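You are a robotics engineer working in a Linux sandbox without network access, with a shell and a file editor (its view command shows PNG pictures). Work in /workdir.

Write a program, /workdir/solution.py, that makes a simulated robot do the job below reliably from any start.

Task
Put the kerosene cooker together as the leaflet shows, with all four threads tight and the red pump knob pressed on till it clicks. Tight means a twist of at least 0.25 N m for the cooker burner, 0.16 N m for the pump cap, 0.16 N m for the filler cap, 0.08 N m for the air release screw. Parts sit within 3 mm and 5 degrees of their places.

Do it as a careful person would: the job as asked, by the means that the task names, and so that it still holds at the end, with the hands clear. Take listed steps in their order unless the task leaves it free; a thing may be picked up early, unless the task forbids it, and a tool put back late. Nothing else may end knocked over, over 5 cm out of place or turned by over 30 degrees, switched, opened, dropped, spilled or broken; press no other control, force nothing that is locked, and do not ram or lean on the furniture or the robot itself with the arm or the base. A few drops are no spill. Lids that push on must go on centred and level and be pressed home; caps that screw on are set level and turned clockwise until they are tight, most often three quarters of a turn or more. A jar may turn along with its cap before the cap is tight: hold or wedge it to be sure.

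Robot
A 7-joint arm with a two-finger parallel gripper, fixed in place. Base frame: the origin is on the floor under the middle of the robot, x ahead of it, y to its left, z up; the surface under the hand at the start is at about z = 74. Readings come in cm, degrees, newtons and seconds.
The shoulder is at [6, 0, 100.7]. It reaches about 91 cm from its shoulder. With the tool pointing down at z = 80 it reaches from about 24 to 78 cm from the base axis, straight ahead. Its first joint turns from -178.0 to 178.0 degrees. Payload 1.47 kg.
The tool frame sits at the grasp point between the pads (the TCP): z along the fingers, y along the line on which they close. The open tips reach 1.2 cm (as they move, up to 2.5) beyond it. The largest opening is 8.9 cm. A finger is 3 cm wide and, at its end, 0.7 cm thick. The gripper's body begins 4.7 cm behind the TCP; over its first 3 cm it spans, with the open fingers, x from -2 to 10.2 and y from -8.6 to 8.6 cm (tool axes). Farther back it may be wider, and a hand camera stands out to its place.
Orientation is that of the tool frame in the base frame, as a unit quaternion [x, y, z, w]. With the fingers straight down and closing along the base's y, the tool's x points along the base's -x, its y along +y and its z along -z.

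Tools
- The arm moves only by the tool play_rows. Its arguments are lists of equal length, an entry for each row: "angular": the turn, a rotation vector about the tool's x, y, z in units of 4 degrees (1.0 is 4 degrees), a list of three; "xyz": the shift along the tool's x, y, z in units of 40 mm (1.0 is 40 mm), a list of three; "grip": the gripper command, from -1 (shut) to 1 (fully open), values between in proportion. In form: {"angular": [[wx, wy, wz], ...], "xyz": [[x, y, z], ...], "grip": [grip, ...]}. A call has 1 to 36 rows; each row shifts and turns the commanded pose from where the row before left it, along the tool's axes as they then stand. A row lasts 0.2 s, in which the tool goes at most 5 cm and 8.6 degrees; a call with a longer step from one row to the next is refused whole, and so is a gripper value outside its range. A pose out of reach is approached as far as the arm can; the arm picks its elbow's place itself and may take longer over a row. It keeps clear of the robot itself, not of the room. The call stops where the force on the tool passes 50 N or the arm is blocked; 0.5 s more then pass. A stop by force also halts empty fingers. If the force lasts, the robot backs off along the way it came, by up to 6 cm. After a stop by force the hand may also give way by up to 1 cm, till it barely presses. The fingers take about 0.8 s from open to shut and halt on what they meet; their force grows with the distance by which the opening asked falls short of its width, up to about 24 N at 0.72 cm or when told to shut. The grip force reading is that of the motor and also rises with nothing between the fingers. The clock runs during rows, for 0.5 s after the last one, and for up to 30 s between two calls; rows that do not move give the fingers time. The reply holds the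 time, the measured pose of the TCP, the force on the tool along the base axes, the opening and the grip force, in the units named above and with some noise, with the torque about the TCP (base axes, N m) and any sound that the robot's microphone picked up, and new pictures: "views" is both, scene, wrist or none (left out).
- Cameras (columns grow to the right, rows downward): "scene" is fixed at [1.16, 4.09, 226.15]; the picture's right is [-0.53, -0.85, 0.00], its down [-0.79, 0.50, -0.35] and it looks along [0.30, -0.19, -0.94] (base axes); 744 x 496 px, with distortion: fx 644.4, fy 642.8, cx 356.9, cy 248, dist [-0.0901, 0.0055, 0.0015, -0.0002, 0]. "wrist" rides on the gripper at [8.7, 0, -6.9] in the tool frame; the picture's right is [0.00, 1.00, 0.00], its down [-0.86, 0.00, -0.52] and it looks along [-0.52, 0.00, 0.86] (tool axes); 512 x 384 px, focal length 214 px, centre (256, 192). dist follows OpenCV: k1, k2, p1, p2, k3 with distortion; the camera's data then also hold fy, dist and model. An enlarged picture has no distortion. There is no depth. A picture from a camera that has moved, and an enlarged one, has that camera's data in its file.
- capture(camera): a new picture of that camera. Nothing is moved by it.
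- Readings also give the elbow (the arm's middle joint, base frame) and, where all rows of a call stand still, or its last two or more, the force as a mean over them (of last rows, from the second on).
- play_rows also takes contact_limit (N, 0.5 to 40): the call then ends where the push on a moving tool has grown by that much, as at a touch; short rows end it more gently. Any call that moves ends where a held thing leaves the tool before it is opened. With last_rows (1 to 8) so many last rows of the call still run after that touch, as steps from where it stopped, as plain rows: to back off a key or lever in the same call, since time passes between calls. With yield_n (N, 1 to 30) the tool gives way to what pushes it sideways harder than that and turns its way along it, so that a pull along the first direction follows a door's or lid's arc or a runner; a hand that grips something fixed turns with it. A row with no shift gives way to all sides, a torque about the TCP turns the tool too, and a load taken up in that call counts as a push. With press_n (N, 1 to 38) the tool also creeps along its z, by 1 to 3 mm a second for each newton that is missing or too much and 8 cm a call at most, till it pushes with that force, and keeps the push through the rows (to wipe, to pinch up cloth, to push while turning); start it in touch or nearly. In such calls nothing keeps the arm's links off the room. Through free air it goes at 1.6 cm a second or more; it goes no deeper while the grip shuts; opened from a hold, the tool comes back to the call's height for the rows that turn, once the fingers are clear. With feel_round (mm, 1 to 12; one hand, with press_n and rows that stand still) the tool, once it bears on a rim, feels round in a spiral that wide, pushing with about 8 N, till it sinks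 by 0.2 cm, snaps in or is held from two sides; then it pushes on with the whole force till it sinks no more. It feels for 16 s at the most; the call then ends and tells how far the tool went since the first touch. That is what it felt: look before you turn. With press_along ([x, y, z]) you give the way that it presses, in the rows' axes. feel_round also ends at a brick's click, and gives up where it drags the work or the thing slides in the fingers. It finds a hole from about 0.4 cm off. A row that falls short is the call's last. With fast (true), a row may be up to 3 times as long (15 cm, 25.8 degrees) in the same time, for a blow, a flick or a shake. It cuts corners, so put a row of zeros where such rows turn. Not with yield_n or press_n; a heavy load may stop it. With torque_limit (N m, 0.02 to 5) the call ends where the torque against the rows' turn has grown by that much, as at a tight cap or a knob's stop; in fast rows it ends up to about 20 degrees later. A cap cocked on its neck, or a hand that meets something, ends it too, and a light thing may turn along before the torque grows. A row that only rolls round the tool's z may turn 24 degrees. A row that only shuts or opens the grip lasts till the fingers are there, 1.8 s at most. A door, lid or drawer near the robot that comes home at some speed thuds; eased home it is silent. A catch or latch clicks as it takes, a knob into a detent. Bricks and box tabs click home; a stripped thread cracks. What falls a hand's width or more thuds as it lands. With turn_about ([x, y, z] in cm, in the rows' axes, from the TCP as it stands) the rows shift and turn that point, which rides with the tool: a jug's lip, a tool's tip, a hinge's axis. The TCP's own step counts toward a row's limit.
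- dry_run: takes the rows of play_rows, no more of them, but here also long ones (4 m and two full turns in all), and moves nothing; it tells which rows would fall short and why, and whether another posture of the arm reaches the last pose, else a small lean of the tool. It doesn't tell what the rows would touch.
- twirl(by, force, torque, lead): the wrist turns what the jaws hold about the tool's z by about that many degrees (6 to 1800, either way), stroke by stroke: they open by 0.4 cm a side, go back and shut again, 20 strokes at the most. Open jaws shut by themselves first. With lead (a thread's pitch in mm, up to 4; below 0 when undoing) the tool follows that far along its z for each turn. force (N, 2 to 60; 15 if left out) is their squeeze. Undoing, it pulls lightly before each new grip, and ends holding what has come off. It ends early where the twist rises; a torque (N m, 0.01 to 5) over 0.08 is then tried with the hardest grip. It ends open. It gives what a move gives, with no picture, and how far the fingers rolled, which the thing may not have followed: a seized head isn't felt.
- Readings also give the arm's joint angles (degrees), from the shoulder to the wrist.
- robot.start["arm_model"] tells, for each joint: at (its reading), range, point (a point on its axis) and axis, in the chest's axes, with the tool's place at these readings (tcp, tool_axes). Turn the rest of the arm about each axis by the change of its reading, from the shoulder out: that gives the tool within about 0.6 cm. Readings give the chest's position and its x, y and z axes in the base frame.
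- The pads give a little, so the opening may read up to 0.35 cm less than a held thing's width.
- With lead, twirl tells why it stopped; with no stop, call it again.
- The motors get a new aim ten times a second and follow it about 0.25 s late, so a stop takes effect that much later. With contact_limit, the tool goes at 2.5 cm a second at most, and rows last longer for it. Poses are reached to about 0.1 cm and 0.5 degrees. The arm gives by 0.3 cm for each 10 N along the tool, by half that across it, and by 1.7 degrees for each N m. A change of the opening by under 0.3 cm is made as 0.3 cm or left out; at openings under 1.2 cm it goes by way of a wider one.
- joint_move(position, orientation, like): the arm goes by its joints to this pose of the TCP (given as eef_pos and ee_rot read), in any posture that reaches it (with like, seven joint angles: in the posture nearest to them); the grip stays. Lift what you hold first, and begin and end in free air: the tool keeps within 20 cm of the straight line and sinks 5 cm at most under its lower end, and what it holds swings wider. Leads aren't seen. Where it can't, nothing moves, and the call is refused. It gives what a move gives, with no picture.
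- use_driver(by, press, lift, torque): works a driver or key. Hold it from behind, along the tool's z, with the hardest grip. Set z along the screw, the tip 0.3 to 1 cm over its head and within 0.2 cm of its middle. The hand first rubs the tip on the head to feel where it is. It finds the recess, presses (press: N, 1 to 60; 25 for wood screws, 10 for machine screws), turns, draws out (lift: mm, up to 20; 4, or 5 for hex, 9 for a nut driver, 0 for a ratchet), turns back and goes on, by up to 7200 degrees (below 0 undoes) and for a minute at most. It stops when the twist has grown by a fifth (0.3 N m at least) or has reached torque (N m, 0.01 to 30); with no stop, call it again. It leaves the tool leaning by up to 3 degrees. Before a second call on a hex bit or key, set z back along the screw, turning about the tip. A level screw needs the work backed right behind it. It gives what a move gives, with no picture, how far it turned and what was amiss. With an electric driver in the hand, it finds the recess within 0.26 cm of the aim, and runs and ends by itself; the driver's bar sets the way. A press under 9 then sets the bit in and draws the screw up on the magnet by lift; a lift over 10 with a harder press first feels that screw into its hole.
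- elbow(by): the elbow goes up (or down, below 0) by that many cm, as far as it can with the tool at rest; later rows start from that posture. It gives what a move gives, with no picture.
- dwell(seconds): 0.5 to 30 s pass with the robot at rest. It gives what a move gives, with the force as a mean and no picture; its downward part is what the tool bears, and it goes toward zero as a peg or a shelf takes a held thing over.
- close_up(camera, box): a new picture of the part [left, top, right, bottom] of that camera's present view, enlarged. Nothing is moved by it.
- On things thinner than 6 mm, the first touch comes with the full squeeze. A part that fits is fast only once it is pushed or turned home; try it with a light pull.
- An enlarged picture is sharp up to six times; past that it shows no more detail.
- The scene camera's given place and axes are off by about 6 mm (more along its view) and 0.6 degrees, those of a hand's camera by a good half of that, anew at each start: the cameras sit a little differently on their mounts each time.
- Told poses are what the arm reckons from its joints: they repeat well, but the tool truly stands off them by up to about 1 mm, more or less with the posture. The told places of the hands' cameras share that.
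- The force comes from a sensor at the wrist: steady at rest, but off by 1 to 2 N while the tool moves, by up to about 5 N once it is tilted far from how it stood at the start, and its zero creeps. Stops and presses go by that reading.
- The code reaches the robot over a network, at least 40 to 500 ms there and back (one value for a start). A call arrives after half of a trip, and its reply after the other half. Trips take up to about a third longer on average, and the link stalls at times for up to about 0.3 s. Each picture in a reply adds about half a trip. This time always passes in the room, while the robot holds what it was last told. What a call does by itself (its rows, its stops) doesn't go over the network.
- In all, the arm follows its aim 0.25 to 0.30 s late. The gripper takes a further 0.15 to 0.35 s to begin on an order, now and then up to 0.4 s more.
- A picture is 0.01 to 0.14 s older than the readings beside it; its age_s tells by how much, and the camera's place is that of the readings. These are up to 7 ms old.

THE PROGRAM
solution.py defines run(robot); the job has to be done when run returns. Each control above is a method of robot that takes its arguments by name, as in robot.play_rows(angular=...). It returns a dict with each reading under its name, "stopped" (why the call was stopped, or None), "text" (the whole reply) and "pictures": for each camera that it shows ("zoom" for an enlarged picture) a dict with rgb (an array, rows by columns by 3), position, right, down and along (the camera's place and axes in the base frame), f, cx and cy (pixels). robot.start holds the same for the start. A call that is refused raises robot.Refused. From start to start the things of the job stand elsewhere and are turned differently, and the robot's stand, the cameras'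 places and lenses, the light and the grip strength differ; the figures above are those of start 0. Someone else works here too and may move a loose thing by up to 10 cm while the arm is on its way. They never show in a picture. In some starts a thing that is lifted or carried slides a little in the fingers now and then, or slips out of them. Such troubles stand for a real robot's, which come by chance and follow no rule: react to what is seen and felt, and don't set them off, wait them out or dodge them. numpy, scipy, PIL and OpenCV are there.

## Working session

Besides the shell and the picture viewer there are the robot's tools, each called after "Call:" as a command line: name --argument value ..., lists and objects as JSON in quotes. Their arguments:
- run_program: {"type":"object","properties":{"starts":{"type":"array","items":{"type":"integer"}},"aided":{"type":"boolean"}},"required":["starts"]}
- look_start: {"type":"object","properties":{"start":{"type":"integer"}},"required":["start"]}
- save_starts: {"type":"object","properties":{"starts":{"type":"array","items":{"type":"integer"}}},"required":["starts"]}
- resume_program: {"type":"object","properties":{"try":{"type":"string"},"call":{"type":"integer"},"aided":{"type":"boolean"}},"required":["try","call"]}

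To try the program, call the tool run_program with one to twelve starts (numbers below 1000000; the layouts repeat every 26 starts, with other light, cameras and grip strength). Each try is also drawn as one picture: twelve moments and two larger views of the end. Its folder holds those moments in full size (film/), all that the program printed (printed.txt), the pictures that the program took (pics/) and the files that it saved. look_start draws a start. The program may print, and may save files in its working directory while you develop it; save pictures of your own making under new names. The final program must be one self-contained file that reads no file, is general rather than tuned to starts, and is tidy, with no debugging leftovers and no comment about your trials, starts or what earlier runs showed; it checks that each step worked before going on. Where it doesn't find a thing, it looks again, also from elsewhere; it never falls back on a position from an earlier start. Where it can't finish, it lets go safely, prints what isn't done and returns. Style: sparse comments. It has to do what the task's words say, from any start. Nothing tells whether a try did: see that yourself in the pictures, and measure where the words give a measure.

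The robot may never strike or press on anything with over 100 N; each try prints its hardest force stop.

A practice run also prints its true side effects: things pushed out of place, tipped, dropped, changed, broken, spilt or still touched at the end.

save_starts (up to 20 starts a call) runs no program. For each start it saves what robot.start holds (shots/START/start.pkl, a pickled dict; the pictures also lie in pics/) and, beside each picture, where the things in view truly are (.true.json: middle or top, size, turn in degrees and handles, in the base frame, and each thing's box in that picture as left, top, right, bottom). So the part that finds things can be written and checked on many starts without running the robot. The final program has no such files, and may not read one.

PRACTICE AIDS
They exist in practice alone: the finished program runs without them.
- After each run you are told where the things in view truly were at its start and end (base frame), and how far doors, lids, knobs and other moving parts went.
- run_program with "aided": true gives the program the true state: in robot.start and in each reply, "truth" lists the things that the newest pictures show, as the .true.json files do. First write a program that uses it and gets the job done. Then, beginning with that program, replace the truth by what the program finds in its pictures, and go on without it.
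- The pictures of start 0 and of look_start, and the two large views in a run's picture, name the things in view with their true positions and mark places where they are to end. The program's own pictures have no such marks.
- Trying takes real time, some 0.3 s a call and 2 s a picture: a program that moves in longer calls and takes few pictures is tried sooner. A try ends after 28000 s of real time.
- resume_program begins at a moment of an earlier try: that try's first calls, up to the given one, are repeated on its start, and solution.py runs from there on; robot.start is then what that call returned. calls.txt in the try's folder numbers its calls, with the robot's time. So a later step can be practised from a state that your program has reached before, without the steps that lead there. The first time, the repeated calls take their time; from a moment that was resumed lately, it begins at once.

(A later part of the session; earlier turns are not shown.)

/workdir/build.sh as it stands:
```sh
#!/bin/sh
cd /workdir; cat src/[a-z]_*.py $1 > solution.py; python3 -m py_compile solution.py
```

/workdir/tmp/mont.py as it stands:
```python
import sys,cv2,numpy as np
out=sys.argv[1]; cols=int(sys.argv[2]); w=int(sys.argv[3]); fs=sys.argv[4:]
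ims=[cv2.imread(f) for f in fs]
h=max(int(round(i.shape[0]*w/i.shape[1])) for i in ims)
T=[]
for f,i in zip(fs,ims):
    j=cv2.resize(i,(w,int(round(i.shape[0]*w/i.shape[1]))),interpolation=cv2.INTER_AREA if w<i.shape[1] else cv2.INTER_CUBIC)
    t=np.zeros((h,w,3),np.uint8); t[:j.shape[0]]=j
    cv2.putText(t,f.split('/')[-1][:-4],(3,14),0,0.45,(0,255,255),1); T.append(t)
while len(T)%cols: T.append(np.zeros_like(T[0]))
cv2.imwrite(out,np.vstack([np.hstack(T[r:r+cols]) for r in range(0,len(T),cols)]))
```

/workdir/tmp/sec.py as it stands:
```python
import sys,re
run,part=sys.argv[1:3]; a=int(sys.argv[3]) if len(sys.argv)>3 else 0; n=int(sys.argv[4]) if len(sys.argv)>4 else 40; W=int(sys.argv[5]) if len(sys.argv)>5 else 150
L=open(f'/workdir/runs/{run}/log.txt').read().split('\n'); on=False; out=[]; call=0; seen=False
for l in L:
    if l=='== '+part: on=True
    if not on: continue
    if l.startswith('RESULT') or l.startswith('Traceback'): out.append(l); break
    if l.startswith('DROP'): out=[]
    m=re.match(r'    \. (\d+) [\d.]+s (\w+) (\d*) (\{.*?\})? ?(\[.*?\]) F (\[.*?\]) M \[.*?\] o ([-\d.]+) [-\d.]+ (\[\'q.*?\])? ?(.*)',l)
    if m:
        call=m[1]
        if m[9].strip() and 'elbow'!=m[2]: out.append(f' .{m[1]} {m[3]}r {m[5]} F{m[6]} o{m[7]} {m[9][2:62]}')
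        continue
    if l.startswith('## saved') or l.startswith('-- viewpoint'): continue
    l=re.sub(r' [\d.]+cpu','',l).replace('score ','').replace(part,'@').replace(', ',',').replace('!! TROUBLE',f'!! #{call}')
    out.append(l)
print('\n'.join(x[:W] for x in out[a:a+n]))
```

```bash
cd /workdir; python3 tmp/slips.py runs/019_* runs/020_* runs/033_* runs/046_* runs/047_* runs/053_* 2>&1 | grep -o 'SLIP [a-z ]*[0-9]* *#[0-9]* row [0-9/]*' | sed 's/#[0-9]* //' | tr '\n' ';'; echo; python3 tmp/sec.py 053_start150 'air screw' 0 26 150 | tail -22; cat src/d_survey.py
```

```text
SLIP leg 1 row 5/5;SLIP leg 4 row 5/5;SLIP outer cap row 1/24;SLIP leg 1 row 5/5;SLIP pan support row 10/27;SLIP filler cap row 16/16;SLIP knob row 10/22;SLIP pump cap row 5/5;SLIP leg 1 row 7/18;SLIP pan support row 5/5;SLIP pan support row 5/5;SLIP air screw row 25/28;SLIP air screw row 5/5;SLIP pump cap row 11/20;SLIP air screw row 7/22;SLIP leg 4 row 5/5;SLIP air screw row 1/22;SLIP air screw row 1/23;
  fit 74 @ 0.64 n 147 x [0.03,0.03,0.04] at [69.77,5.05,75.21] tilt 112
  fit 75 @ 0.53 n 141 x [0.02] at [13.15,50.36,79.85] tilt 112
  fit 76 @ 0.46 n 137 x [0.01,0.05,-4.02] at [13.17,50.36,79.77] tilt 108
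  fit 77 @ 0.47 n 137 x [-0.0,0.01,0.05,-3.89] at [13.17,50.36,79.77] tilt 109
 .416 10r [11.27, 50.65, 76.64] F[0.0, 0.4, 0.4] o3.01 stopped in row 8: the force on the tool change']
-- free_spot @ [11.5,52.6]
-- plan @ ((0,0),[84.0,51.0,77.0,-90.0,0.0,-0.0])
  fit 78 @ 0.66 n 156 x [-0.09,-0.0,-0.58] at [13.1,50.49,75.21] tilt 112
  fit 79 @ 0.64 n 155 x [0.01,-0.05,0.15] at [13.1,50.45,75.21] tilt 112
  fit 80 @ 0.58 n 155 x [0.0] at [11.54,52.59,80.21] tilt 112
  fit 81 @ 0.58 n 155 x [0.0,0.01,0.07] at [11.54,52.59,80.22] tilt 112
  fit 82 @ 0.55 n 155 x [0.05,0.0,0.07,-0.61] at [11.54,52.64,80.31] tilt 113
 .433 9r [11.35, 50.65, 76.57] F[0.1, 0.2, 0.3] o3.01 stopped in row 7: the force on the tool change']
  fit 83 @ 0.67 n 161 x [0.03,-0.05,0.0] at [11.53,52.55,75.21] tilt 112
  fit 84 @ 0.66 n 161 x [0.0,-0.02,0.1] at [11.53,52.54,75.21] tilt 112
 .452 10r [11.55, 53.33, 77.11] F[-0.2, 0.7, 0.9] o3.01 stopped in row 8: the force on the tool change']
-- plan @ ((0,0),[84.0,52.0,78.0,0.0,-0.0,-0.0])
  fit 85 @ 0.68 n 133 x [-0.06,0.01,-0.49] at [11.38,51.66,74.0]
  fit 86 @ 0.68 n 134 x [-0.02,-0.01,-0.12] at [11.36,51.65,74.0]
 .469 23r [11.95, 51.68, 82.66] F[0.1, 0.8, -0.2] o0.0 stopped in row 1: the held thing left the tool; the commande
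!! #471 the @ is not where it was
-- note 489 missing [] {'@': [11.2,51.7,-8,0]}


# ---------------------------------------------------------------- finding things on the table

CELL = 0.4
CELLS = np.dstack(np.meshgrid(np.arange(-50, 115, CELL), np.arange(-110, 110, CELL), indexing='ij'))


def cell(point):
    return tuple(np.clip(np.round((point[:2] - CELLS[0, 0]) / CELL).astype(int), 0, np.array(CELLS.shape[:2]) - 1))


class Looks:
    """How a thing shows from above: a patch of colour at some height, about the point centre."""

    shaft = None

    def __init__(self, shape, colour, height, patch, size, symmetry=1, centre=(0, 0), rest=np.eye(4), spin=0):
        self.shape, self.colour, self.height, self.patch, self.size = shape, colour, height, patch, size
        self.symmetry, self.spin, self.step = symmetry, spin, min(15, 60 / size)
        self.inland = 3 if colour == 'paper' else -size / 2
        self.rest, self.offset = rest, pose([-centre[0], -centre[1], 0]) @ rest
        self.span = [1 + size / 10, 1 + size / 10, 0, 0, 0, 1.5 * self.step if symmetry > 1 else spin]


def slab(x, y):
    return Shape(solids=[box([-x, -y, -1], [x, y, 1])]), np.hypot(x, y)


def disc(radius):
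    return Shape(solids=[tube(radius, -1, 1)]), radius


class Survey:
    """Overview pictures, sorted by colour and laid flat on the table."""

    def __init__(self, table=None):
        self.views, self.table = [], table

    def add(self, picture):
        r, g, b = np.moveaxis(np.log(cv2.GaussianBlur(picture.rgb.astype(np.float32), (0, 0), 1.3) + 3), 2, 0)
        tint = np.dstack([r - g, g - b, (r + g) / 2])
        if self.table is None:
            self.table = self.warmest_plain(tint[::4, ::4].reshape(-1, 3))
        red, yellow, light = np.moveaxis(tint - self.table, 2, 0)
        masks = {'bare': (np.abs(red) < 0.08) & (np.abs(yellow) < 0.08) & (light > -0.7),
                 'green': red < -0.35, 'red': (red > 0.3) & (yellow < -0.1), 'brass': (yellow > 0.3) & (red > -0.2),
                 'wood': (red > 0.13) & (red < 0.65) & (np.abs(yellow - 0.15) < 0.25),
                 'paper': (np.abs(red) < 0.2) & (yellow < -0.08) & (light > -0.45)}
        masks['steel'] = ~masks['bare'] & (np.abs(red) < 0.3) & (yellow < 0.15) & ((yellow < -0.06) | (light < -0.6))
        masks['shiny'] = masks['steel'] & (yellow < -0.06) & (light > -0.8)
        u, v = np.meshgrid(np.arange(8, r.shape[1], 16), np.arange(8, r.shape[0], 16))
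        rays = unit(np.dstack([u - picture.centre[0], v - picture.centre[1], picture.f + 0 * u]))
        hidden = picture.hand.hides(apply(picture.camera, 20 * rays.reshape(-1, 3)), picture.eye).reshape(u.shape)
        masks['any'] = cv2.resize(np.uint8(~hidden), r.shape[::-1], interpolation=cv2.INTER_NEAREST) > 0
        masks = {name: np.uint8(255) * (mask & masks['any']) for name, mask in masks.items()}
        thin = cv2.morphologyEx(cv2.medianBlur(masks['shiny'], 5), cv2.MORPH_TOPHAT, np.ones((45, 45)))
        masks['shiny'] = cv2.GaussianBlur(thin, (0, 0), 4)
        self.views.append((picture, masks))

    @staticmethod
    def warmest_plain(tints):
        warmth = tints[:, 0] + tints[:, 1]
        level = np.percentile(warmth, 91)
        for _ in range(5):
            tint = np.median(tints[np.abs(warmth - level) < 0.07], 0)
            level = tint[0] + tint[1]
        return tint

    def share(self, colour, height=0.0, points=CELLS):
        """For points at that height, the share of the views in which they have the colour."""
        points = np.dstack([points, np.full(points.shape[:2], TABLE + height)])
        count, seen = np.zeros((2, *points.shape[:2]), np.float32)
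        for picture, masks in self.views:
            uv = picture.project(points).astype(np.float32)
            count += cv2.remap(masks[colour], uv, None, cv2.INTER_LINEAR)
            seen += cv2.remap(masks['any'], uv, None, cv2.INTER_LINEAR)
        return count / np.maximum(seen, 255)

    def table_top(self):
        """For each cell, how far it lies within the table's edge."""
        labels, _ = ndimage.label(ndimage.binary_opening(self.share('bare') > 0.6, iterations=3))
        top = np.zeros(labels.shape, np.uint8)
        if labels.any():
            wide = np.flatnonzero(np.bincount(labels.ravel())[1:] > 150 / CELL ** 2) + 1
            corners = np.argwhere(np.isin(labels, wide) if len(wide) else labels)[:, ::-1]
            cv2.fillConvexPoly(top, cv2.convexHull(np.int32(corners)), 1)
        return CELL * (ndimage.distance_transform_edt(top) - ndimage.distance_transform_edt(1 - top))

    def candidates(self, looks, free, count):
        """The likeliest poses of a patch of that colour and outline with bare table round it."""
        inside, around = self.share(looks.colour, looks.height), self.share('bare', looks.height)
        span = np.arange(-int(looks.size / CELL) - 6, int(looks.size / CELL) + 7) * CELL
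        offsets = np.dstack([*np.meshgrid(span, span, indexing='ij'), np.zeros((len(span),) * 2)])
        found = []
        for yaw in np.arange(0, looks.symmetry, looks.step):
            gap = looks.patch.distance(offsets @ turn('z', yaw))
            core, band = np.float32(gap < 0.05), np.float32((gap > 0.7) & (gap < 2))
            fill = cv2.filter2D(inside, -1, core / core.sum())
            fit = fill * (1 + cv2.filter2D(around - inside, -1, band / band.sum())) * free
            peaks = np.argwhere((fit == cv2.dilate(fit, np.ones((9, 9)))) & (fit > 0.25))
            found += [(fit[i, j], standing(*CELLS[i, j], yaw)) for i, j in peaks]
        best = []
        for fit, T in sorted(found, key=lambda f: -f[0]):
            if len(best) < count and all(apart(T, B) > 2.5 or T[:3, 0] @ B[:3, 0] < 0.9 for _, B in best):
                best.append((fit, T))
        return best

    def streaks(self):
        """Long and thin shiny patches: each with its picture and the pixels of its two ends."""
        for picture, masks in self.views:
            for contour in cv2.findContours(np.uint8(masks['shiny'] > 110), cv2.RETR_LIST, cv2.CHAIN_APPROX_SIMPLE)[0]:
                middle, (a, b), angle = cv2.minAreaRect(contour)
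                if max(a, b) > 4 * max(min(a, b), 8):
                    yield picture, middle + np.outer([-0.5, 0.5], turn('z', angle + 90 * (b > a))[:2, 0] * max(a, b))

    def rods(self, shaft, others, inland):
        """Scores and poses of a part with that shiny shaft. Its ends are at the heights where the views agree: on the
        table, or propped up by other things."""
        low, high = shaft
        heights = np.array([h for h in itertools.product(np.arange(0.7, 11, 0.2), repeat=2) if min(h) < 6])
        along = np.linspace(-0.075, 1.075, 24)
        for picture, ends in self.streaks():
            rays = np.c_[ends - picture.centre, [picture.f] * 2] @ picture.camera[:3, :3].T
            tips = picture.eye + rays * ((TABLE + heights - picture.eye[2]) / rays[:, 2])[..., None]
            points = tips[:, :1] + (tips[:, 1:] - tips[:, :1]) * along[:, None]
            length = np.linalg.norm(tips[:, 1] - tips[:, 0], axis=1) / (high - low)
            scores = self.share('shiny', points[..., 2] - TABLE, points[..., :2]) @ np.sign(along * (1 - along)) / 20
            scores -= np.maximum(3 * (length - 1.1), 0.6 * (1 - length).clip(0)) + 0.01 * heights.mean(1)
            scores[np.ptp(heights, axis=1) > 0.66 * length * (high - low)] = 0
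            ranked = np.argsort(-scores)[:200]
            whole = np.linspace(-low, high, 24)[:, None] / (high - low)
            props = others.distance(tips[ranked, :1] + (tips[ranked, 1:] - tips[ranked, :1]) * whole).min(1) < 1.2
            best = max([0, *ranked[props]], key=lambda i: scores[i] - 0.03 * (i > 0))
            middle, z = tips[best].mean(0) - 0.15 * UP, unit(tips[best, 1] - tips[best, 0])
            if scores[best] > 0.4 and inland[cell(middle)] > 0 and np.mean(others.distance(points[best]) < 0.4) < 0.3 \
                    and others.hides(points[best], picture.eye).mean() < 0.5:
                x = unit(np.cross(UP, z))
                yield scores[best], pose(middle - z * (low + high) / 2, np.c_[x, np.cross(z, x), z])

    def patches(self, looks, load, others, free, count):
        """Scores and poses of the candidates whose edges fit."""
        for fit, T in self.candidates(looks, free, count):
            near = sorted([p for p, _ in self.views if p.frames(T[:3, 3])], key=lambda p: apart(p.camera, T))
            match = Match(near[:3], looks.shape + load, T @ looks.offset, looks.span, T, others).search(0.14, 0.04)
            if match.score > 0.27 and match.count > 0.25 * len(looks.shape.edges):
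                yield match.score * min(1, np.sqrt(match.count / 100)) + 0.1 * fit, match.pose

    def find(self, loads, others, catalogue, last):
        """Poses of the named things, each with the shape that it carries, away from the others and rather near
        their last places: the best fits first, and no two at one place."""
        def likely(name, points):
            return np.maximum(1 - np.linalg.norm(points - last[name][:2, 3], axis=-1) / 40, 0.5) if name in last else 1

        coarse = np.dstack([CELLS[::2, ::2], np.full(CELLS[::2, ::2].shape[:2], TABLE + 0.5)])
        free = cv2.resize(np.float32(others.distance(coarse) > 0.6), CELLS.shape[1::-1])
        fits, inland, count = [], self.table_top(), 4 + max(2, len(loads))
        for name, load in loads.items():
            for looks in catalogue[name]:
                if looks.shaft:
                    seen = [(score * likely(name, T[:2, 3]), T) for score, T in self.rods(looks.shaft, others, inland)]
                else:
                    chance = likely(name, CELLS) * free * (inland > looks.inland)
                    seen = self.patches(looks, load, others, chance, count)
                fits += [(score, name, T) for score, T in seen]
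        found = {}
        for _, name, T in sorted(fits, key=lambda f: -f[0]):
            if name not in found and all(apart(T, other) > 2.3 for other in found.values()):
                found[name] = T
        return found
```

```bash
cd /workdir && cat tmp/devlib.py tmp/stress.py > tmp/dev_cur.py && ./build.sh tmp/dev_cur.py && rm -rf tmp/src_056 && cp -r src tmp/src_056
```

```text
(no output)
```

Call:
run_program --starts '[26,33,47,50,2,5,6,7]' --aided true

```text
start 26: the program ran to its end; ended at 1837 s after 1058 calls; force stops 0; side effects: none; picture: runs/056_start26/film.png
truly, at the start (base frame, cm): kerosene cooker body middle [40.1, -34.7, 80.1], turned -46.0 degrees; spirit cup middle [58.6, -2.3, 74.7], turned 133.0 degrees; inner burner cap middle [56.5, 9.6, 75.2], turned 145.0 degrees; outer burner cap middle [88.5, -1.8, 75.6], turned 103.0 degrees; wind ring middle [76.3, 13.3, 75.3], turned 55.0 degrees; cooker leg middle [72.6, -3.7, 81.6], turned -116.0 degrees; cooker leg middle [70.3, -8.5, 81.6], turned -116.0 degrees; cooker leg middle [67.9, -13.3, 81.6], turned -116.0 degrees; cooker leg middle [65.6, -18.1, 81.6], turned -116.0 degrees; pan support middle [28.5, -66.9, 75.0], turned 156.0 degrees; pump plunger middle [15.8, -34.3, 79.5], turned -151.0 degrees; cooker burner middle [45.8, -17.9, 76.9], turned 29.0 degrees; pump cap middle [23.7, -41.8, 74.7], turned 23.0 degrees; pump knob middle [17.6, -50.4, 75.0], turned -27.0 degrees; filler cap middle [29.4, -18.5, 74.8], turned -126.0 degrees; air release screw middle [10.3, -50.8, 74.7], turned 44.0 degrees
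truly, at the end (base frame, cm): kerosene cooker body middle [40.1, -34.7, 80.1], turned -46.0 degrees; spirit cup middle [58.6, -2.3, 74.7], turned 133.0 degrees; inner burner cap middle [56.5, 9.6, 75.2], turned 145.0 degrees; outer burner cap middle [88.5, -1.8, 75.6], turned 103.0 degrees; wind ring middle [76.3, 13.3, 75.3], turned 55.0 degrees; cooker leg middle [46.1, -30.0, 82.2], turned -151.0 degrees; cooker leg middle [35.2, -40.4, 82.3], turned -117.0 degrees; cooker leg middle [35.7, -19.2, 82.2], turned 92.0 degrees; cooker leg middle [24.9, -29.6, 82.3], turned 130.0 degrees; pan support middle [35.5, -29.8, 89.0], turned -136.0 degrees; pump plunger middle [51.7, -38.0, 84.9], turned -13.0 degrees; cooker burner middle [45.8, -17.8, 76.9], turned 28.0 degrees; pump cap middle [23.7, -41.8, 74.7], turned 23.0 degrees; pump knob middle [17.6, -50.4, 75.0], turned -27.0 degrees; filler cap middle [52.4, -20.2, 74.8], turned -106.0 degrees; air release screw middle [42.6, -46.8, 87.1], turned 44.0 degrees

start 33: the program ran to its end; ended at 1559 s after 1047 calls; force stops 0; side effects: none; picture: runs/056_start33/film.png
truly, at the start (base frame, cm): kerosene cooker body middle [48.1, 37.3, 80.1], turned -153.0 degrees; spirit cup middle [40.6, 76.7, 74.7], turned -152.0 degrees; inner burner cap middle [48.1, 65.1, 75.2], turned 15.0 degrees; outer burner cap middle [11.8, 55.0, 75.6], turned 84.0 degrees; wind ring middle [25.8, 45.5, 75.3], turned -19.0 degrees; cooker leg middle [20.4, 67.3, 81.6], turned -36.0 degrees; cooker leg middle [24.7, 64.2, 81.6], turned -36.0 degrees; cooker leg middle [29.1, 61.0, 81.6], turned -36.0 degrees; cooker leg middle [33.4, 57.9, 81.6], turned -36.0 degrees; pan support middle [84.9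, 10.3, 75.0], turned -122.0 degrees; pump plunger middle [60.4, 11.5, 79.5], turned -54.0 degrees; cooker burner middle [8.2, 62.9, 76.9], turned -161.0 degrees; pump cap middle [69.2, 27.4, 74.7], turned -70.0 degrees; pump knob middle [69.9, 1.6, 75.0], turned -98.0 degrees; filler cap middle [53.9, 16.7, 74.8], turned 48.0 degrees; air release screw middle [61.8, 23.5, 74.7], turned -43.0 degrees
truly, at the end (base frame, cm): kerosene cooker body middle [48.0, 37.3, 80.1], turned -153.0 degrees; spirit cup middle [40.6, 76.7, 74.7], turned -152.0 degrees; inner burner cap middle [48.1, 65.1, 75.2], turned 15.0 degrees; outer burner cap middle [11.8, 55.0, 75.6], turned 84.0 degrees; wind ring middle [25.8, 45.5, 75.3], turned -19.0 degrees; cooker leg middle [50.8, 30.3, 82.2], turned -94.0 degrees; cooker leg middle [44.0, 43.6, 82.2], turned 50.0 degrees; cooker leg middle [64.1, 37.0, 82.2], turned 16.0 degrees; cooker leg middle [57.3, 50.4, 82.2], turned 75.0 degrees; pan support middle [54.1, 40.4, 89.0], turned -63.0 degrees; pump plunger middle [41.4, 27.2, 84.9], turned -4.0 degrees; cooker burner middle [8.2, 62.9, 76.9], turned -161.0 degrees; pump cap middle [69.2, 27.4, 74.7], turned -70.0 degrees; pump knob middle [69.9, 1.6, 75.0], turned -98.0 degrees; filler cap middle [54.0, 16.5, 74.8], turned 48.0 degrees; air release screw middle [42.3, 40.6, 74.8], turned -49.0 degrees

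start 47: the program ran to its end; ended at 2085 s after 1550 calls; force stops 0; side effects: none; picture: runs/056_start47/film.png
truly, at the start (base frame, cm): kerosene cooker body middle [57.3, 8.9, 80.1], turned 3.0 degrees; spirit cup middle [52.1, 51.8, 74.7], turned -175.0 degrees; inner burner cap middle [72.1, 52.2, 75.2], turned -140.0 degrees; outer burner cap middle [40.5, 55.0, 75.6], turned 108.0 degrees; wind ring middle [51.0, 36.3, 75.3], turned -140.0 degrees; cooker leg middle [62.2, 43.9, 81.6], turned -83.0 degrees; cooker leg middle [62.8, 38.7, 81.6], turned -83.0 degrees; cooker leg middle [63.5, 33.3, 81.6], turned -83.0 degrees; cooker leg middle [64.1, 28.1, 81.6], turned -83.0 degrees; pan support middle [63.3, -14.1, 75.0], turned -86.0 degrees; pump plunger middle [44.1, -19.9, 79.5], turned -116.0 degrees; cooker burner middle [52.1, 24.9, 76.9], turned 172.0 degrees; pump cap middle [54.8, -37.8, 74.7], turned 138.0 degrees; pump knob middle [47.6, -5.2, 75.0], turned -107.0 degrees; filler cap middle [66.3, -26.8, 74.8], turned -98.0 degrees; air release screw middle [40.7, -35.2, 74.7], turned 156.0 degrees
truly, at the end (base frame, cm): kerosene cooker body middle [57.3, 8.9, 80.1], turned 3.0 degrees; spirit cup middle [52.1, 51.8, 74.7], turned -175.0 degrees; inner burner cap middle [72.1, 52.2, 75.2], turned -140.0 degrees; outer burner cap middle [40.5, 55.0, 75.6], turned 108.0 degrees; wind ring middle [51.0, 36.3, 75.3], turned -140.0 degrees; cooker leg middle [57.7, 16.4, 82.2], turned -102.0 degrees; cooker leg middle [58.5, 1.4, 82.2], turned 171.0 degrees; cooker leg middle [42.7, 15.6, 82.2], turned -96.0 degrees; cooker leg middle [43.5, 0.6, 82.2], turned -168.0 degrees; pan support middle [50.6, 8.5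, 89.0], turned 3.0 degrees; pump plunger middle [60.0, 8.4, 76.5], turned -82.0 degrees; cooker burner middle [52.1, 24.9, 76.9], turned 172.0 degrees; pump cap middle [55.2, -37.9, 74.7], turned 141.0 degrees; pump knob middle [48.7, -27.8, 75.0], turned -140.0 degrees; filler cap middle [71.1, -38.3, 74.8], turned -105.0 degrees; air release screw middle [68.1, 2.8, 87.1], turned -87.0 degrees

start 50: the program ran to its end; ended at 1769 s after 1132 calls; force stops 0; side effects: none; picture: runs/056_start50/film.png
truly, at the start (base frame, cm): kerosene cooker body middle [55.8, 34.6, 80.1], turned 147.0 degrees; spirit cup middle [20.8, 38.4, 74.7], turned -152.0 degrees; inner burner cap middle [19.0, 77.0, 75.2], turned 67.0 degrees; outer burner cap middle [37.6, 60.0, 75.6], turned -28.0 degrees; wind ring middle [31.8, 65.6, 75.3], turned -81.0 degrees; cooker leg middle [20.5, 63.7, 81.6], turned -61.0 degrees; cooker leg middle [23.2, 59.1, 81.6], turned -61.0 degrees; cooker leg middle [25.8, 54.4, 81.6], turned -61.0 degrees; cooker leg middle [28.4, 49.7, 81.6], turned -61.0 degrees; pan support middle [81.1, 12.7, 75.0], turned 171.0 degrees; pump plunger middle [54.5, 4.5, 79.5], turned -27.0 degrees; cooker burner middle [8.2, 53.2, 76.9], turned 141.0 degrees; pump cap middle [34.7, 26.6, 74.7], turned -59.0 degrees; pump knob middle [41.8, 18.1, 75.0], turned -7.0 degrees; filler cap middle [67.2, 1.9, 74.8], turned -79.0 degrees; air release screw middle [62.4, -3.1, 74.7], turned 95.0 degrees
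truly, at the end (base frame, cm): kerosene cooker body middle [55.8, 34.6, 80.1], turned 147.0 degrees; spirit cup middle [20.8, 38.4, 74.7], turned -152.0 degrees; inner burner cap middle [19.0, 77.0, 75.2], turned 67.0 degrees; outer burner cap middle [37.6, 60.0, 75.6], turned -28.0 degrees; wind ring middle [31.8, 65.6, 75.3], turned -81.0 degrees; cooker leg middle [51.1, 28.7, 82.2], turned -111.0 degrees; cooker leg middle [59.2, 41.4, 82.3], turned 168.0 degrees; cooker leg middle [63.8, 20.6, 82.3], turned -22.0 degrees; pan support middle [61.3, 31.2, 89.7], turned -124.0 degrees; pump plunger middle [43.7, 35.1, 84.9], turned 121.0 degrees; cooker burner middle [8.2, 53.2, 76.9], turned 141.0 degrees; pump cap middle [34.7, 26.6, 74.7], turned -59.0 degrees; pump knob middle [41.8, 18.1, 75.0], turned -7.0 degrees; filler cap middle [67.2, 1.9, 74.8], turned -79.0 degrees; air release screw middle [38.0, 38.5, 74.8], turned 116.0 degrees; wooden leg holder middle [24.5, 56.7, 75.8], turned -61.0 degrees

start 2: the program ran to its end; ended at 1649 s after 1116 calls; force stops 0; side effects: none; picture: runs/056_start2/film.png
truly, at the start (base frame, cm): kerosene cooker body middle [49.7, 31.4, 80.1], turned -52.0 degrees; spirit cup middle [27.5, 41.8, 74.7], turned -62.0 degrees; inner burner cap middle [8.4, 42.3, 75.2], turned -25.0 degrees; outer burner cap middle [1.1, 49.9, 75.6], turned -114.0 degrees; wind ring middle [35.8, 19.6, 75.3], turned -54.0 degrees; cooker leg middle [30.5, 66.5, 81.6], turned -64.0 degrees; cooker leg middle [32.7, 61.7, 81.6], turned -64.0 degrees; cooker leg middle [35.1, 56.9, 81.6], turned -64.0 degrees; cooker leg middle [37.4, 52.1, 81.6], turned -64.0 degrees; pan support middle [80.7, 12.5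, 75.0], turned -129.0 degrees; pump plunger middle [58.9, 2.2, 79.5], turned -23.0 degrees; cooker burner middle [26.0, 29.3, 76.9], turned 17.0 degrees; pump cap middle [46.7, 10.5, 74.7], turned 17.0 degrees; pump knob middle [50.9, -3.5, 75.0], turned 123.0 degrees; filler cap middle [70.3, -1.3, 74.8], turned -63.0 degrees; air release screw middle [66.4, -6.1, 74.7], turned 145.0 degrees
truly, at the end (base frame, cm): kerosene cooker body middle [49.7, 31.4, 80.1], turned -52.0 degrees; spirit cup middle [27.5, 41.8, 74.7], turned -62.0 degrees; inner burner cap middle [8.4, 42.3, 75.2], turned -25.0 degrees; outer burner cap middle [1.1, 49.9, 75.6], turned -114.0 degrees; wind ring middle [35.8, 19.6, 75.3], turned -54.0 degrees; cooker leg middle [56.0, 35.4, 82.2], turned -97.0 degrees; cooker leg middle [45.7, 62.0, 74.6], turned -144.0 degrees; cooker leg middle [46.9, 47.2, 82.2], turned -69.0 degrees; cooker leg middle [35.0, 38.0, 82.2], turned -139.0 degrees; pan support middle [80.7, 12.5, 75.0], turned -129.0 degrees; pump plunger middle [60.8, 26.7, 84.9], turned 132.0 degrees; cooker burner middle [26.0, 29.3, 76.9], turned 17.0 degrees; pump cap middle [46.7, 10.5, 74.7], turned 17.0 degrees; pump knob middle [50.9, -3.5, 75.0], turned 123.0 degrees; filler cap middle [70.3, -1.3, 74.8], turned -63.0 degrees; air release screw middle [50.9, 19.1, 87.1], turned -67.0 degrees

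start 5: the program ran to its end; ended at 1822 s after 1234 calls; force stops 0; side effects: none; picture: runs/056_start5/film.png
truly, at the start (base frame, cm): kerosene cooker body middle [40.5, 46.4, 80.1], turned 133.0 degrees; spirit cup middle [22.0, 31.1, 74.7], turned -17.0 degrees; inner burner cap middle [2.1, 71.2, 75.2], turned 36.0 degrees; outer burner cap middle [0.2, 52.0, 75.6], turned 107.0 degrees; wind ring middle [8.5, 47.8, 75.3], turned -133.0 degrees; cooker leg middle [6.8, 67.0, 81.6], turned -26.0 degrees; cooker leg middle [11.6, 64.7, 81.6], turned -26.0 degrees; cooker leg middle [16.5, 62.4, 81.6], turned -26.0 degrees; cooker leg middle [21.2, 60.1, 81.6], turned -26.0 degrees; pan support middle [63.7, 29.3, 75.0], turned -57.0 degrees; pump plunger middle [34.9, 18.1, 79.5], turned -20.0 degrees; cooker burner middle [20.3, 73.5, 76.9], turned 152.0 degrees; pump cap middle [40.2, 26.4, 74.7], turned -61.0 degrees; pump knob middle [49.3, 8.0, 75.0], turned -54.0 degrees; filler cap middle [26.4, 39.2, 74.8], turned -38.0 degrees; air release screw middle [50.2, 16.7, 74.7], turned -83.0 degrees
truly, at the end (base frame, cm): kerosene cooker body middle [40.5, 46.4, 80.1], turned 133.0 degrees; spirit cup middle [22.0, 31.1, 74.7], turned -17.0 degrees; inner burner cap middle [2.1, 71.2, 75.2], turned 36.0 degrees; outer burner cap middle [0.2, 52.0, 75.6], turned 107.0 degrees; wind ring middle [8.5, 47.8, 75.3], turned -133.0 degrees; cooker leg middle [34.5, 41.8, 82.2], turned -61.0 degrees; cooker leg middle [45.5, 52.1, 82.2], turned -19.0 degrees; cooker leg middle [44.9, 30.9, 82.2], turned 146.0 degrees; cooker leg middle [55.8, 41.2, 82.2], turned 55.0 degrees; pan support middle [45.2, 41.5, 89.0], turned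 -47.0 degrees; pump plunger middle [29.0, 49.9, 84.9], turned 76.0 degrees; cooker burner middle [20.4, 73.6, 76.9], turned 152.0 degrees; pump cap middle [40.2, 26.4, 74.7], turned -61.0 degrees; pump knob middle [49.3, 8.0, 75.0], turned -54.0 degrees; filler cap middle [26.5, 38.3, 74.8], turned -42.0 degrees; air release screw middle [38.1, 58.5, 87.1], turned 148.0 degrees

start 6: the program ran to its end; ended at 1717 s after 1099 calls; force stops 0; side effects: none; picture: runs/056_start6/film.png
truly, at the start (base frame, cm): kerosene cooker body middle [48.2, -8.2, 80.1], turned -78.0 degrees; spirit cup middle [30.6, -4.4, 74.7], turned -174.0 degrees; inner burner cap middle [60.7, 28.9, 75.2], turned 59.0 degrees; outer burner cap middle [61.2, 14.3, 75.6], turned 53.0 degrees; wind ring middle [39.6, 17.4, 75.3], turned 73.0 degrees; cooker leg middle [50.8, 32.2, 81.6], turned -98.0 degrees; cooker leg middle [50.0, 26.9, 81.6], turned -98.0 degrees; cooker leg middle [49.2, 21.6, 81.6], turned -98.0 degrees; cooker leg middle [48.5, 16.3, 81.6], turned -98.0 degrees; pan support middle [53.3, -48.8, 75.0], turned 11.0 degrees; pump plunger middle [34.5, -38.4, 79.5], turned -85.0 degrees; cooker burner middle [39.8, 36.2, 76.9], turned -2.0 degrees; pump cap middle [30.1, -22.0, 74.7], turned 47.0 degrees; pump knob middle [43.6, -33.7, 75.0], turned 3.0 degrees; filler cap middle [33.8, -31.1, 74.8], turned -36.0 degrees; air release screw middle [29.5, -45.2, 74.7], turned -132.0 degrees
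truly, at the end (base frame, cm): kerosene cooker body middle [48.2, -8.2, 80.1], turned -78.0 degrees; spirit cup middle [30.6, -4.4, 74.7], turned -174.0 degrees; inner burner cap middle [60.7, 28.9, 75.2], turned 59.0 degrees; outer burner cap middle [61.6, 14.5, 75.6], turned 53.0 degrees; wind ring middle [39.6, 17.4, 75.3], turned 73.0 degrees; cooker leg middle [55.7, -7.3, 82.2], turned -138.0 degrees; cooker leg middle [41.0, -10.5, 82.2], turned 51.0 degrees; cooker leg middle [52.5, 7.3, 82.2], turned 137.0 degrees; cooker leg middle [41.3, 3.6, 76.9], turned -104.0 degrees; pan support middle [53.3, -48.8, 75.0], turned 11.0 degrees; pump plunger middle [56.3, -17.1, 84.9], turned -65.0 degrees; cooker burner middle [39.8, 36.2, 76.9], turned -2.0 degrees; pump cap middle [30.1, -22.0, 74.7], turned 47.0 degrees; pump knob middle [43.6, -33.7, 75.0], turned 3.0 degrees; filler cap middle [33.8, -31.1, 74.8], turned -36.0 degrees; air release screw middle [48.6, 23.6, 78.9], turned -63.0 degrees

start 7: the program ran to its end; ended at 1780 s after 1090 calls; force stops 0; side effects: none; picture: runs/056_start7/film.png
truly, at the start (base frame, cm): kerosene cooker body middle [48.1, 37.3, 80.1], turned -153.0 degrees; spirit cup middle [40.6, 76.7, 74.7], turned -152.0 degrees; inner burner cap middle [48.1, 65.1, 75.2], turned 15.0 degrees; outer burner cap middle [11.8, 55.0, 75.6], turned 84.0 degrees; wind ring middle [25.8, 45.5, 75.3], turned -19.0 degrees; cooker leg middle [20.4, 67.3, 81.6], turned -36.0 degrees; cooker leg middle [24.7, 64.2, 81.6], turned -36.0 degrees; cooker leg middle [29.1, 61.0, 81.6], turned -36.0 degrees; cooker leg middle [33.4, 57.9, 81.6], turned -36.0 degrees; pan support middle [84.9, 10.3, 75.0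], turned -122.0 degrees; pump plunger middle [60.4, 11.5, 79.5], turned -54.0 degrees; cooker burner middle [8.2, 62.9, 76.9], turned -161.0 degrees; pump cap middle [69.2, 27.4, 74.7], turned -70.0 degrees; pump knob middle [69.9, 1.6, 75.0], turned -98.0 degrees; filler cap middle [53.9, 16.7, 74.8], turned 48.0 degrees; air release screw middle [61.8, 23.5, 74.7], turned -43.0 degrees
truly, at the end (base frame, cm): kerosene cooker body middle [48.1, 37.3, 80.1], turned -153.0 degrees; spirit cup middle [40.6, 76.7, 74.7], turned -152.0 degrees; inner burner cap middle [48.1, 65.1, 75.2], turned 15.0 degrees; outer burner cap middle [11.8, 55.0, 75.6], turned 84.0 degrees; wind ring middle [25.8, 45.5, 75.3], turned -19.0 degrees; cooker leg middle [50.8, 30.2, 82.2], turned -95.0 degrees; cooker leg middle [44.0, 43.6, 82.2], turned -128.0 degrees; cooker leg middle [64.1, 37.0, 82.2], turned 174.0 degrees; cooker leg middle [57.4, 50.4, 82.2], turned 4.0 degrees; pan support middle [54.1, 40.3, 89.0], turned -63.0 degrees; pump plunger middle [41.4, 27.2, 84.9], turned -37.0 degrees; cooker burner middle [8.2, 62.9, 76.9], turned -161.0 degrees; pump cap middle [69.2, 27.4, 74.7], turned -70.0 degrees; pump knob middle [69.9, 1.6, 75.0], turned -98.0 degrees; filler cap middle [54.2, 16.7, 74.8], turned 45.0 degrees; air release screw middle [43.6, 41.3, 75.3], turned -43.0 degrees
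```

```bash
cd /workdir; for d in runs/056_*; do echo $d; grep RESULT $d/log.txt | grep -v ' - => ok' | cut -c8-130; done
```

```text
runs/056_start2
leg 1 tilt 90 cz 0.6 gap 2.8 went 1 => ok 297 s
leg 2 tilt 74 cz 2.5 gap 3.0 went 10 => ok 261 s
leg 3 tilt 90 cz 0.6 gap 0.9 went 12 => FAILED search 392 s
air screw tilt 0 cz 1.3 gap 4.5 went 4 => ok 224 s
plunger tilt 91 cz 0.8 gap 4.0 went 6 => ok 316 s
runs/056_start26
leg 1 tilt 90 cz 0.6 gap 4.4 went 2 => ok 352 s
leg 2 tilt 90 cz 0.6 gap 4.9 went 14 => ok 420 s
leg 3 tilt 90 cz 1.3 gap 0.3 went 2 => ok 249 s
air screw tilt 69 cz 1.3 gap 5.3 went 9 => ok 347 s
plunger tilt 68 cz 2.5 gap 1.5 went 6 => ok 248 s
runs/056_start33
leg 1 tilt 90 cz 0.6 gap 7.2 went 2 => ok 469 s
leg 2 tilt 74 cz 2.5 gap 3.0 went 3 => ok 348 s
leg 3 tilt 90 cz 0.6 gap 7.3 went 8 => ok 203 s
air screw tilt 90 cz 0.8 gap 0.7 went 7 => FAILED stopped on the way (stopped in row 4: the force on 258 s
plunger tilt 0 cz 4.9 gap 3.6 went 8 => ok 103 s
runs/056_start47
leg 1 tilt 90 cz 0.6 gap 3.1 went 10 => ok 302 s
leg 2 tilt 90 cz 0.6 gap 2.3 went 10 => ok 321 s
leg 3 tilt 68 cz 3.2 gap 1.3 went 7 => ok 535 s
air screw tilt 69 cz 1.3 gap 12.4 went 6 => ok 280 s
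plunger tilt 68 cz 2.5 gap 0.2 went 7 => FAILED search 423 s
runs/056_start5
leg 1 tilt 90 cz 0.6 gap 5.4 went 20 => ok 372 s
leg 2 tilt 90 cz 1.3 gap 0.3 went 7 => ok 280 s
leg 3 tilt 90 cz 0.6 gap 4.0 went 7 => ok 390 s
air screw tilt 112 cz 0.7 gap 3.3 went 4 => ok 368 s
plunger tilt 91 cz 0.8 gap 5.1 went 6 => ok 234 s
runs/056_start50
leg 1 tilt 90 cz 0.6 gap 4.2 went 12 => ok 310 s
leg 2 tilt 90 cz 0.6 gap 6.2 went 4 => ok 425 s
leg 3 tilt 90 cz 0.6 gap 2.1 went 2 => ok 277 s
air screw tilt 90 cz 0.8 gap 1.8 went 14 => FAILED something is in the way (stopped in row 4: the for 351 s
plunger tilt 69 cz 2.4 gap 1.8 went 3 => ok 228 s
runs/056_start6
leg 1 tilt 114 cz 3.0 gap 0.9 went 3 => FAILED search 388 s
leg 2 tilt 90 cz 0.6 gap 0.9 went 8 => ok 246 s
leg 3 tilt 90 cz 0.6 gap 4.2 went 4 => ok 212 s
air screw tilt 0 cz 4.9 gap 1.3 went 7 => FAILED the air screw is not where it was 500 s
plunger tilt 91 cz 0.8 gap 1.8 went 12 => ok 236 s
runs/056_start7
leg 1 tilt 90 cz 0.6 gap 6.9 went 1 => ok 316 s
leg 2 tilt 90 cz 0.6 gap 6.7 went 3 => ok 312 s
leg 3 tilt 79 cz 1.9 gap 5.1 went 2 => ok 463 s
air screw tilt 0 cz 1.3 gap 0.7 went 8 => FAILED stopped on the way (stopped in row 4: the force on 260 s
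plunger tilt 91 cz 0.8 gap 3.1 went 12 => ok 243 s
```

```bash
cd /workdir; python3 tmp/sec.py 056_start50 'pan support' 0 16 170; ls runs/056_start50/f*pansupport* runs/056_start50/f*spigot* | tr '\n' ' '; python3 tmp/mont.py tmp/m.png 5 300 $(ls runs/056_start50/f*spigot* | tail -4) $(ls runs/056_start50/f*pansupport* | tail -1)
```

```text
== @
-- plan @ ((4.85,0),[11.0,72.0,77.0,-20.0,8.0,-0.0])
  fit 67 @ 0.67 n 410 x [0.03,-0.15,-0.05] at [81.14,12.78,74.0]
  fit 68 @ 0.65 n 298 x [0.05,-0.03,-0.11] at [81.2,12.74,74.0]
  fit 69 @ 0.62 n 249 x [0.01] at [61.41,30.89,96.39]
  fit 70 @ 0.61 n 247 x [0.02,0.01,0.56] at [61.39,30.88,96.36]
  fit 71 @ 0.62 n 246 x [-0.09,0.03,-0.04,0.2] at [61.34,30.82,96.33]
  fit 72 spigot 0.75 n 52 x [-0.03,-0.02] at [71.78,33.37,75.2]
  fit 73 spigot 0.76 n 52 x [-0.03,0.02] at [63.75,20.75,75.2]
  fit 74 spigot 0.65 n 53 x [-0.03,-0.05] at [59.11,41.38,75.2]
  fit 75 spigot 0.76 n 52 x [-0.0,-0.01] at [51.1,28.74,75.2]
 .808 19r [58.83, 26.97, 91.24] F[0.8, 0.1, -1.6] o0.59 stopped in row 17: the force on the tool chang']
  fit 76 @ 0.63 n 400 x [0.01,-0.04,-0.05] at [61.45,31.02,88.0]
RESULT pan support - => ok 58 s
runs/056_start50/f067_0_pansupport.jpg runs/056_start50/f068_0_pansupport.jpg runs/056_start50/f069_0_pansupport.jpg runs/056_start50/f070_0_pansupport.jpg runs/056_start50/f071_0_pansupport.jpg runs/056_start50/f072_0_spigot.jpg runs/056_start50/f073_0_spigot.jpg runs/056_start50/f074_0_spigot.jpg runs/056_start50/f075_0_spigot.jpg runs/056_start50/f076_0_pansupport.jpg 
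```

View /workdir/tmp/m.png

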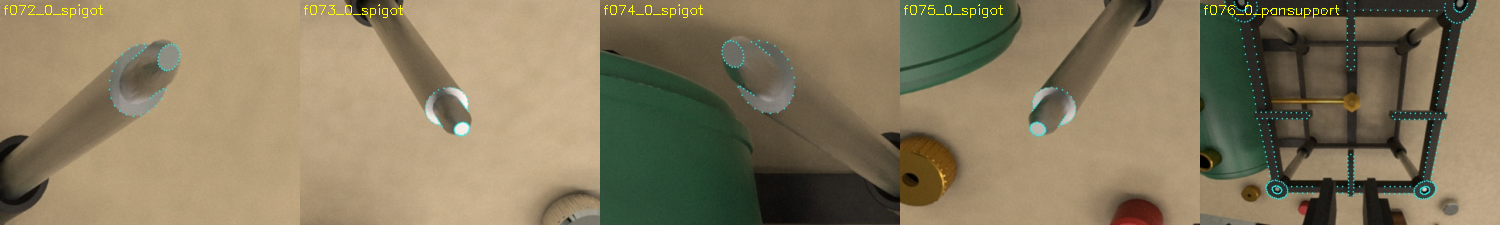

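```bash
cd /workdir && for s in 50 33 7; do echo "== $s"; awk '/^DROP air screw/{f=1} /RESULT air screw/{f=0} f' runs/056_start$s/log.txt | grep -E 'DROP|-- plan|-- note|stopped in|TROUBLE' | grep -v TROUBLE | sed -E 's/[0-9.]+s rows/r/; s/M \[[^]]*\]//; s/\[.q.,[^]]*\]//; s/: the force on the tool chang//; s/[0-9.]+cpu//; s/ +/ /g' | cut -c1-150 | head -14; done; python3 tmp/mont.py tmp/m.png 3 480 runs/056_start50/drop_airscrew.png runs/056_start33/drop_airscrew.png runs/056_start7/drop_airscrew.png
```

```text
== 50
DROP air screw tilt 90 cz 0.8 gap 1.8 went 14 at [38.0, 38.5, 74.8] inbody [24.0, 6.0]
-- note 911 missing [] {'air screw': [39.2, 39.2, -62, 90]} 
-- plan air screw ((0, np.float64(0.7599999999999998)), [50.0, 50.0, 77.0, 69.0, -8.0, -0.0]) 
 . 924 r 11 {'contact_limit': 8} [37.89, 39.03, 84.02] F [-1.6, 0.0, 0.7] o 3.39 0.2 ['stopped in row 3e']
air screw: something is in the way (stopped in row 3ed by as much as was asked)
-- plan air screw ((0, 0), [51.0, 49.0, 77.0, -23.0, 34.0, -0.0]) 
 . 932 r 11 {'contact_limit': 8} [36.63, 38.11, 83.65] F [-0.2, 1.3, 0.2] o 3.75 0.1 ['stopped in row 3e']
air screw: something is in the way (stopped in row 3ed by as much as was asked)
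-- plan air screw ((0, np.float64(0.7599999999999998)), [50.0, 50.0, 77.0, 67.0, -8.0, -0.0]) 
 . 938 r 2 {'contact_limit': 10} [38.08, 39.0, 84.65] F [-0.9, -0.3, 0.1] o 3.36 0.1 ['stopped in row 2e']
air screw: stopped on the way (stopped in row 2ed by as much as was asked)
-- plan air screw ((0, 0), [51.0, 49.0, 77.0, -24.0, 34.0, -0.0]) 
 . 946 r 11 {'contact_limit': 8} [36.86, 38.12, 83.69] F [-1.9, 0.9, 1.6] o 3.81 0.0 ['stopped in row 3e']
air screw: something is in the way (stopped in row 3ed by as much as was asked)
== 33
DROP air screw tilt 90 cz 0.8 gap 0.7 went 7 at [42.3, 40.6, 74.8] inbody [10.0, -6.0]
-- note 930 missing [] {'air screw': [41.2, 39.8, 127, 90]} 
-- plan air screw ((0, 0), [48.0, 55.0, 77.0, -8.0, 0.0, -0.0]) 
 . 941 r 5 {'contact_limit': 10} [42.91, 41.07, 91.79] F [-0.8, -0.3, 0.5] o 4.56 0.6 ['stopped in row 3e']
air screw: stopped on the way (stopped in row 3ed by as much as was asked)
-- plan air screw ((0, 0), [48.0, 55.0, 77.0, -8.0, 0.0, -0.0]) 
 . 945 r 6 {'contact_limit': 10} [42.91, 41.17, 91.81] F [-0.5, 0.0, -0.4] o 4.56 0.0 ['stopped in row 4e']
air screw: stopped on the way (stopped in row 4ed by as much as was asked)
-- plan air screw ((0, 0), [48.0, 55.0, 77.0, -8.0, 0.0, -0.0]) 
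 . 949 r 6 {'contact_limit': 10} [42.9, 41.13, 91.8] F [-0.7, -0.3, -0.4] o 4.56 0.0 ['stopped in row 4e']
air screw: stopped on the way (stopped in row 4ed by as much as was asked)
-- plan air screw ((0, np.float64(0.7599999999999998)), [48.0, 54.0, 77.0, 82.0, 22.0, -0.0]) 
 . 953 r 6 {'contact_limit': 10} [42.25, 40.55, 91.12] F [-0.7, -1.0, -0.9] o 3.36 0.0 ['stopped in row 5e']
air screw: stopped on the way (stopped in row 5ed by as much as was asked)
== 7
DROP air screw tilt 0 cz 1.3 gap 0.7 went 8 at [43.6, 41.3, 75.3] inbody [9.0, -6.0]
-- note 893 missing [] {'air screw': [43.7, 41.2, -43, 0]} 
-- plan air screw ((0, 0), [48.0, 56.0, 78.0, -1.0, 8.0, -0.0]) 
 . 903 r 5 {'contact_limit': 10} [43.75, 41.29, 91.73] F [-0.7, -0.3, 0.6] o 4.6 0.2 ['stopped in row 4e']
air screw: stopped on the way (stopped in row 4ed by as much as was asked)
-- plan air screw ((0, 0), [48.0, 56.0, 78.0, -1.0, 8.0, -0.0]) 
 . 907 r 5 {'contact_limit': 10} [43.77, 41.39, 91.75] F [-0.5, 0.2, 0.3] o 4.6 0.0 ['stopped in row 4e']
air screw: stopped on the way (stopped in row 4ed by as much as was asked)
-- plan air screw ((0, 0), [48.0, 56.0, 78.0, -1.0, 8.0, -0.0]) 
 . 911 r 5 {'contact_limit': 10} [43.85, 41.32, 91.71] F [-1.0, -0.4, 1.2] o 4.6 0.2 ['stopped in row 4e']
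air screw: stopped on the way (stopped in row 4ed by as much as was asked)
-- plan air screw ((0, 0), [48.0, 56.0, 78.0, -1.0, 8.0, -0.0]) 
 . 915 r 5 {'contact_limit': 10} [43.79, 41.24, 91.72] F [-0.3, -0.5, 1.6] o 4.6 0.5 ['stopped in row 4e']
air screw: stopped on the way (stopped in row 4ed by as much as was asked)
```

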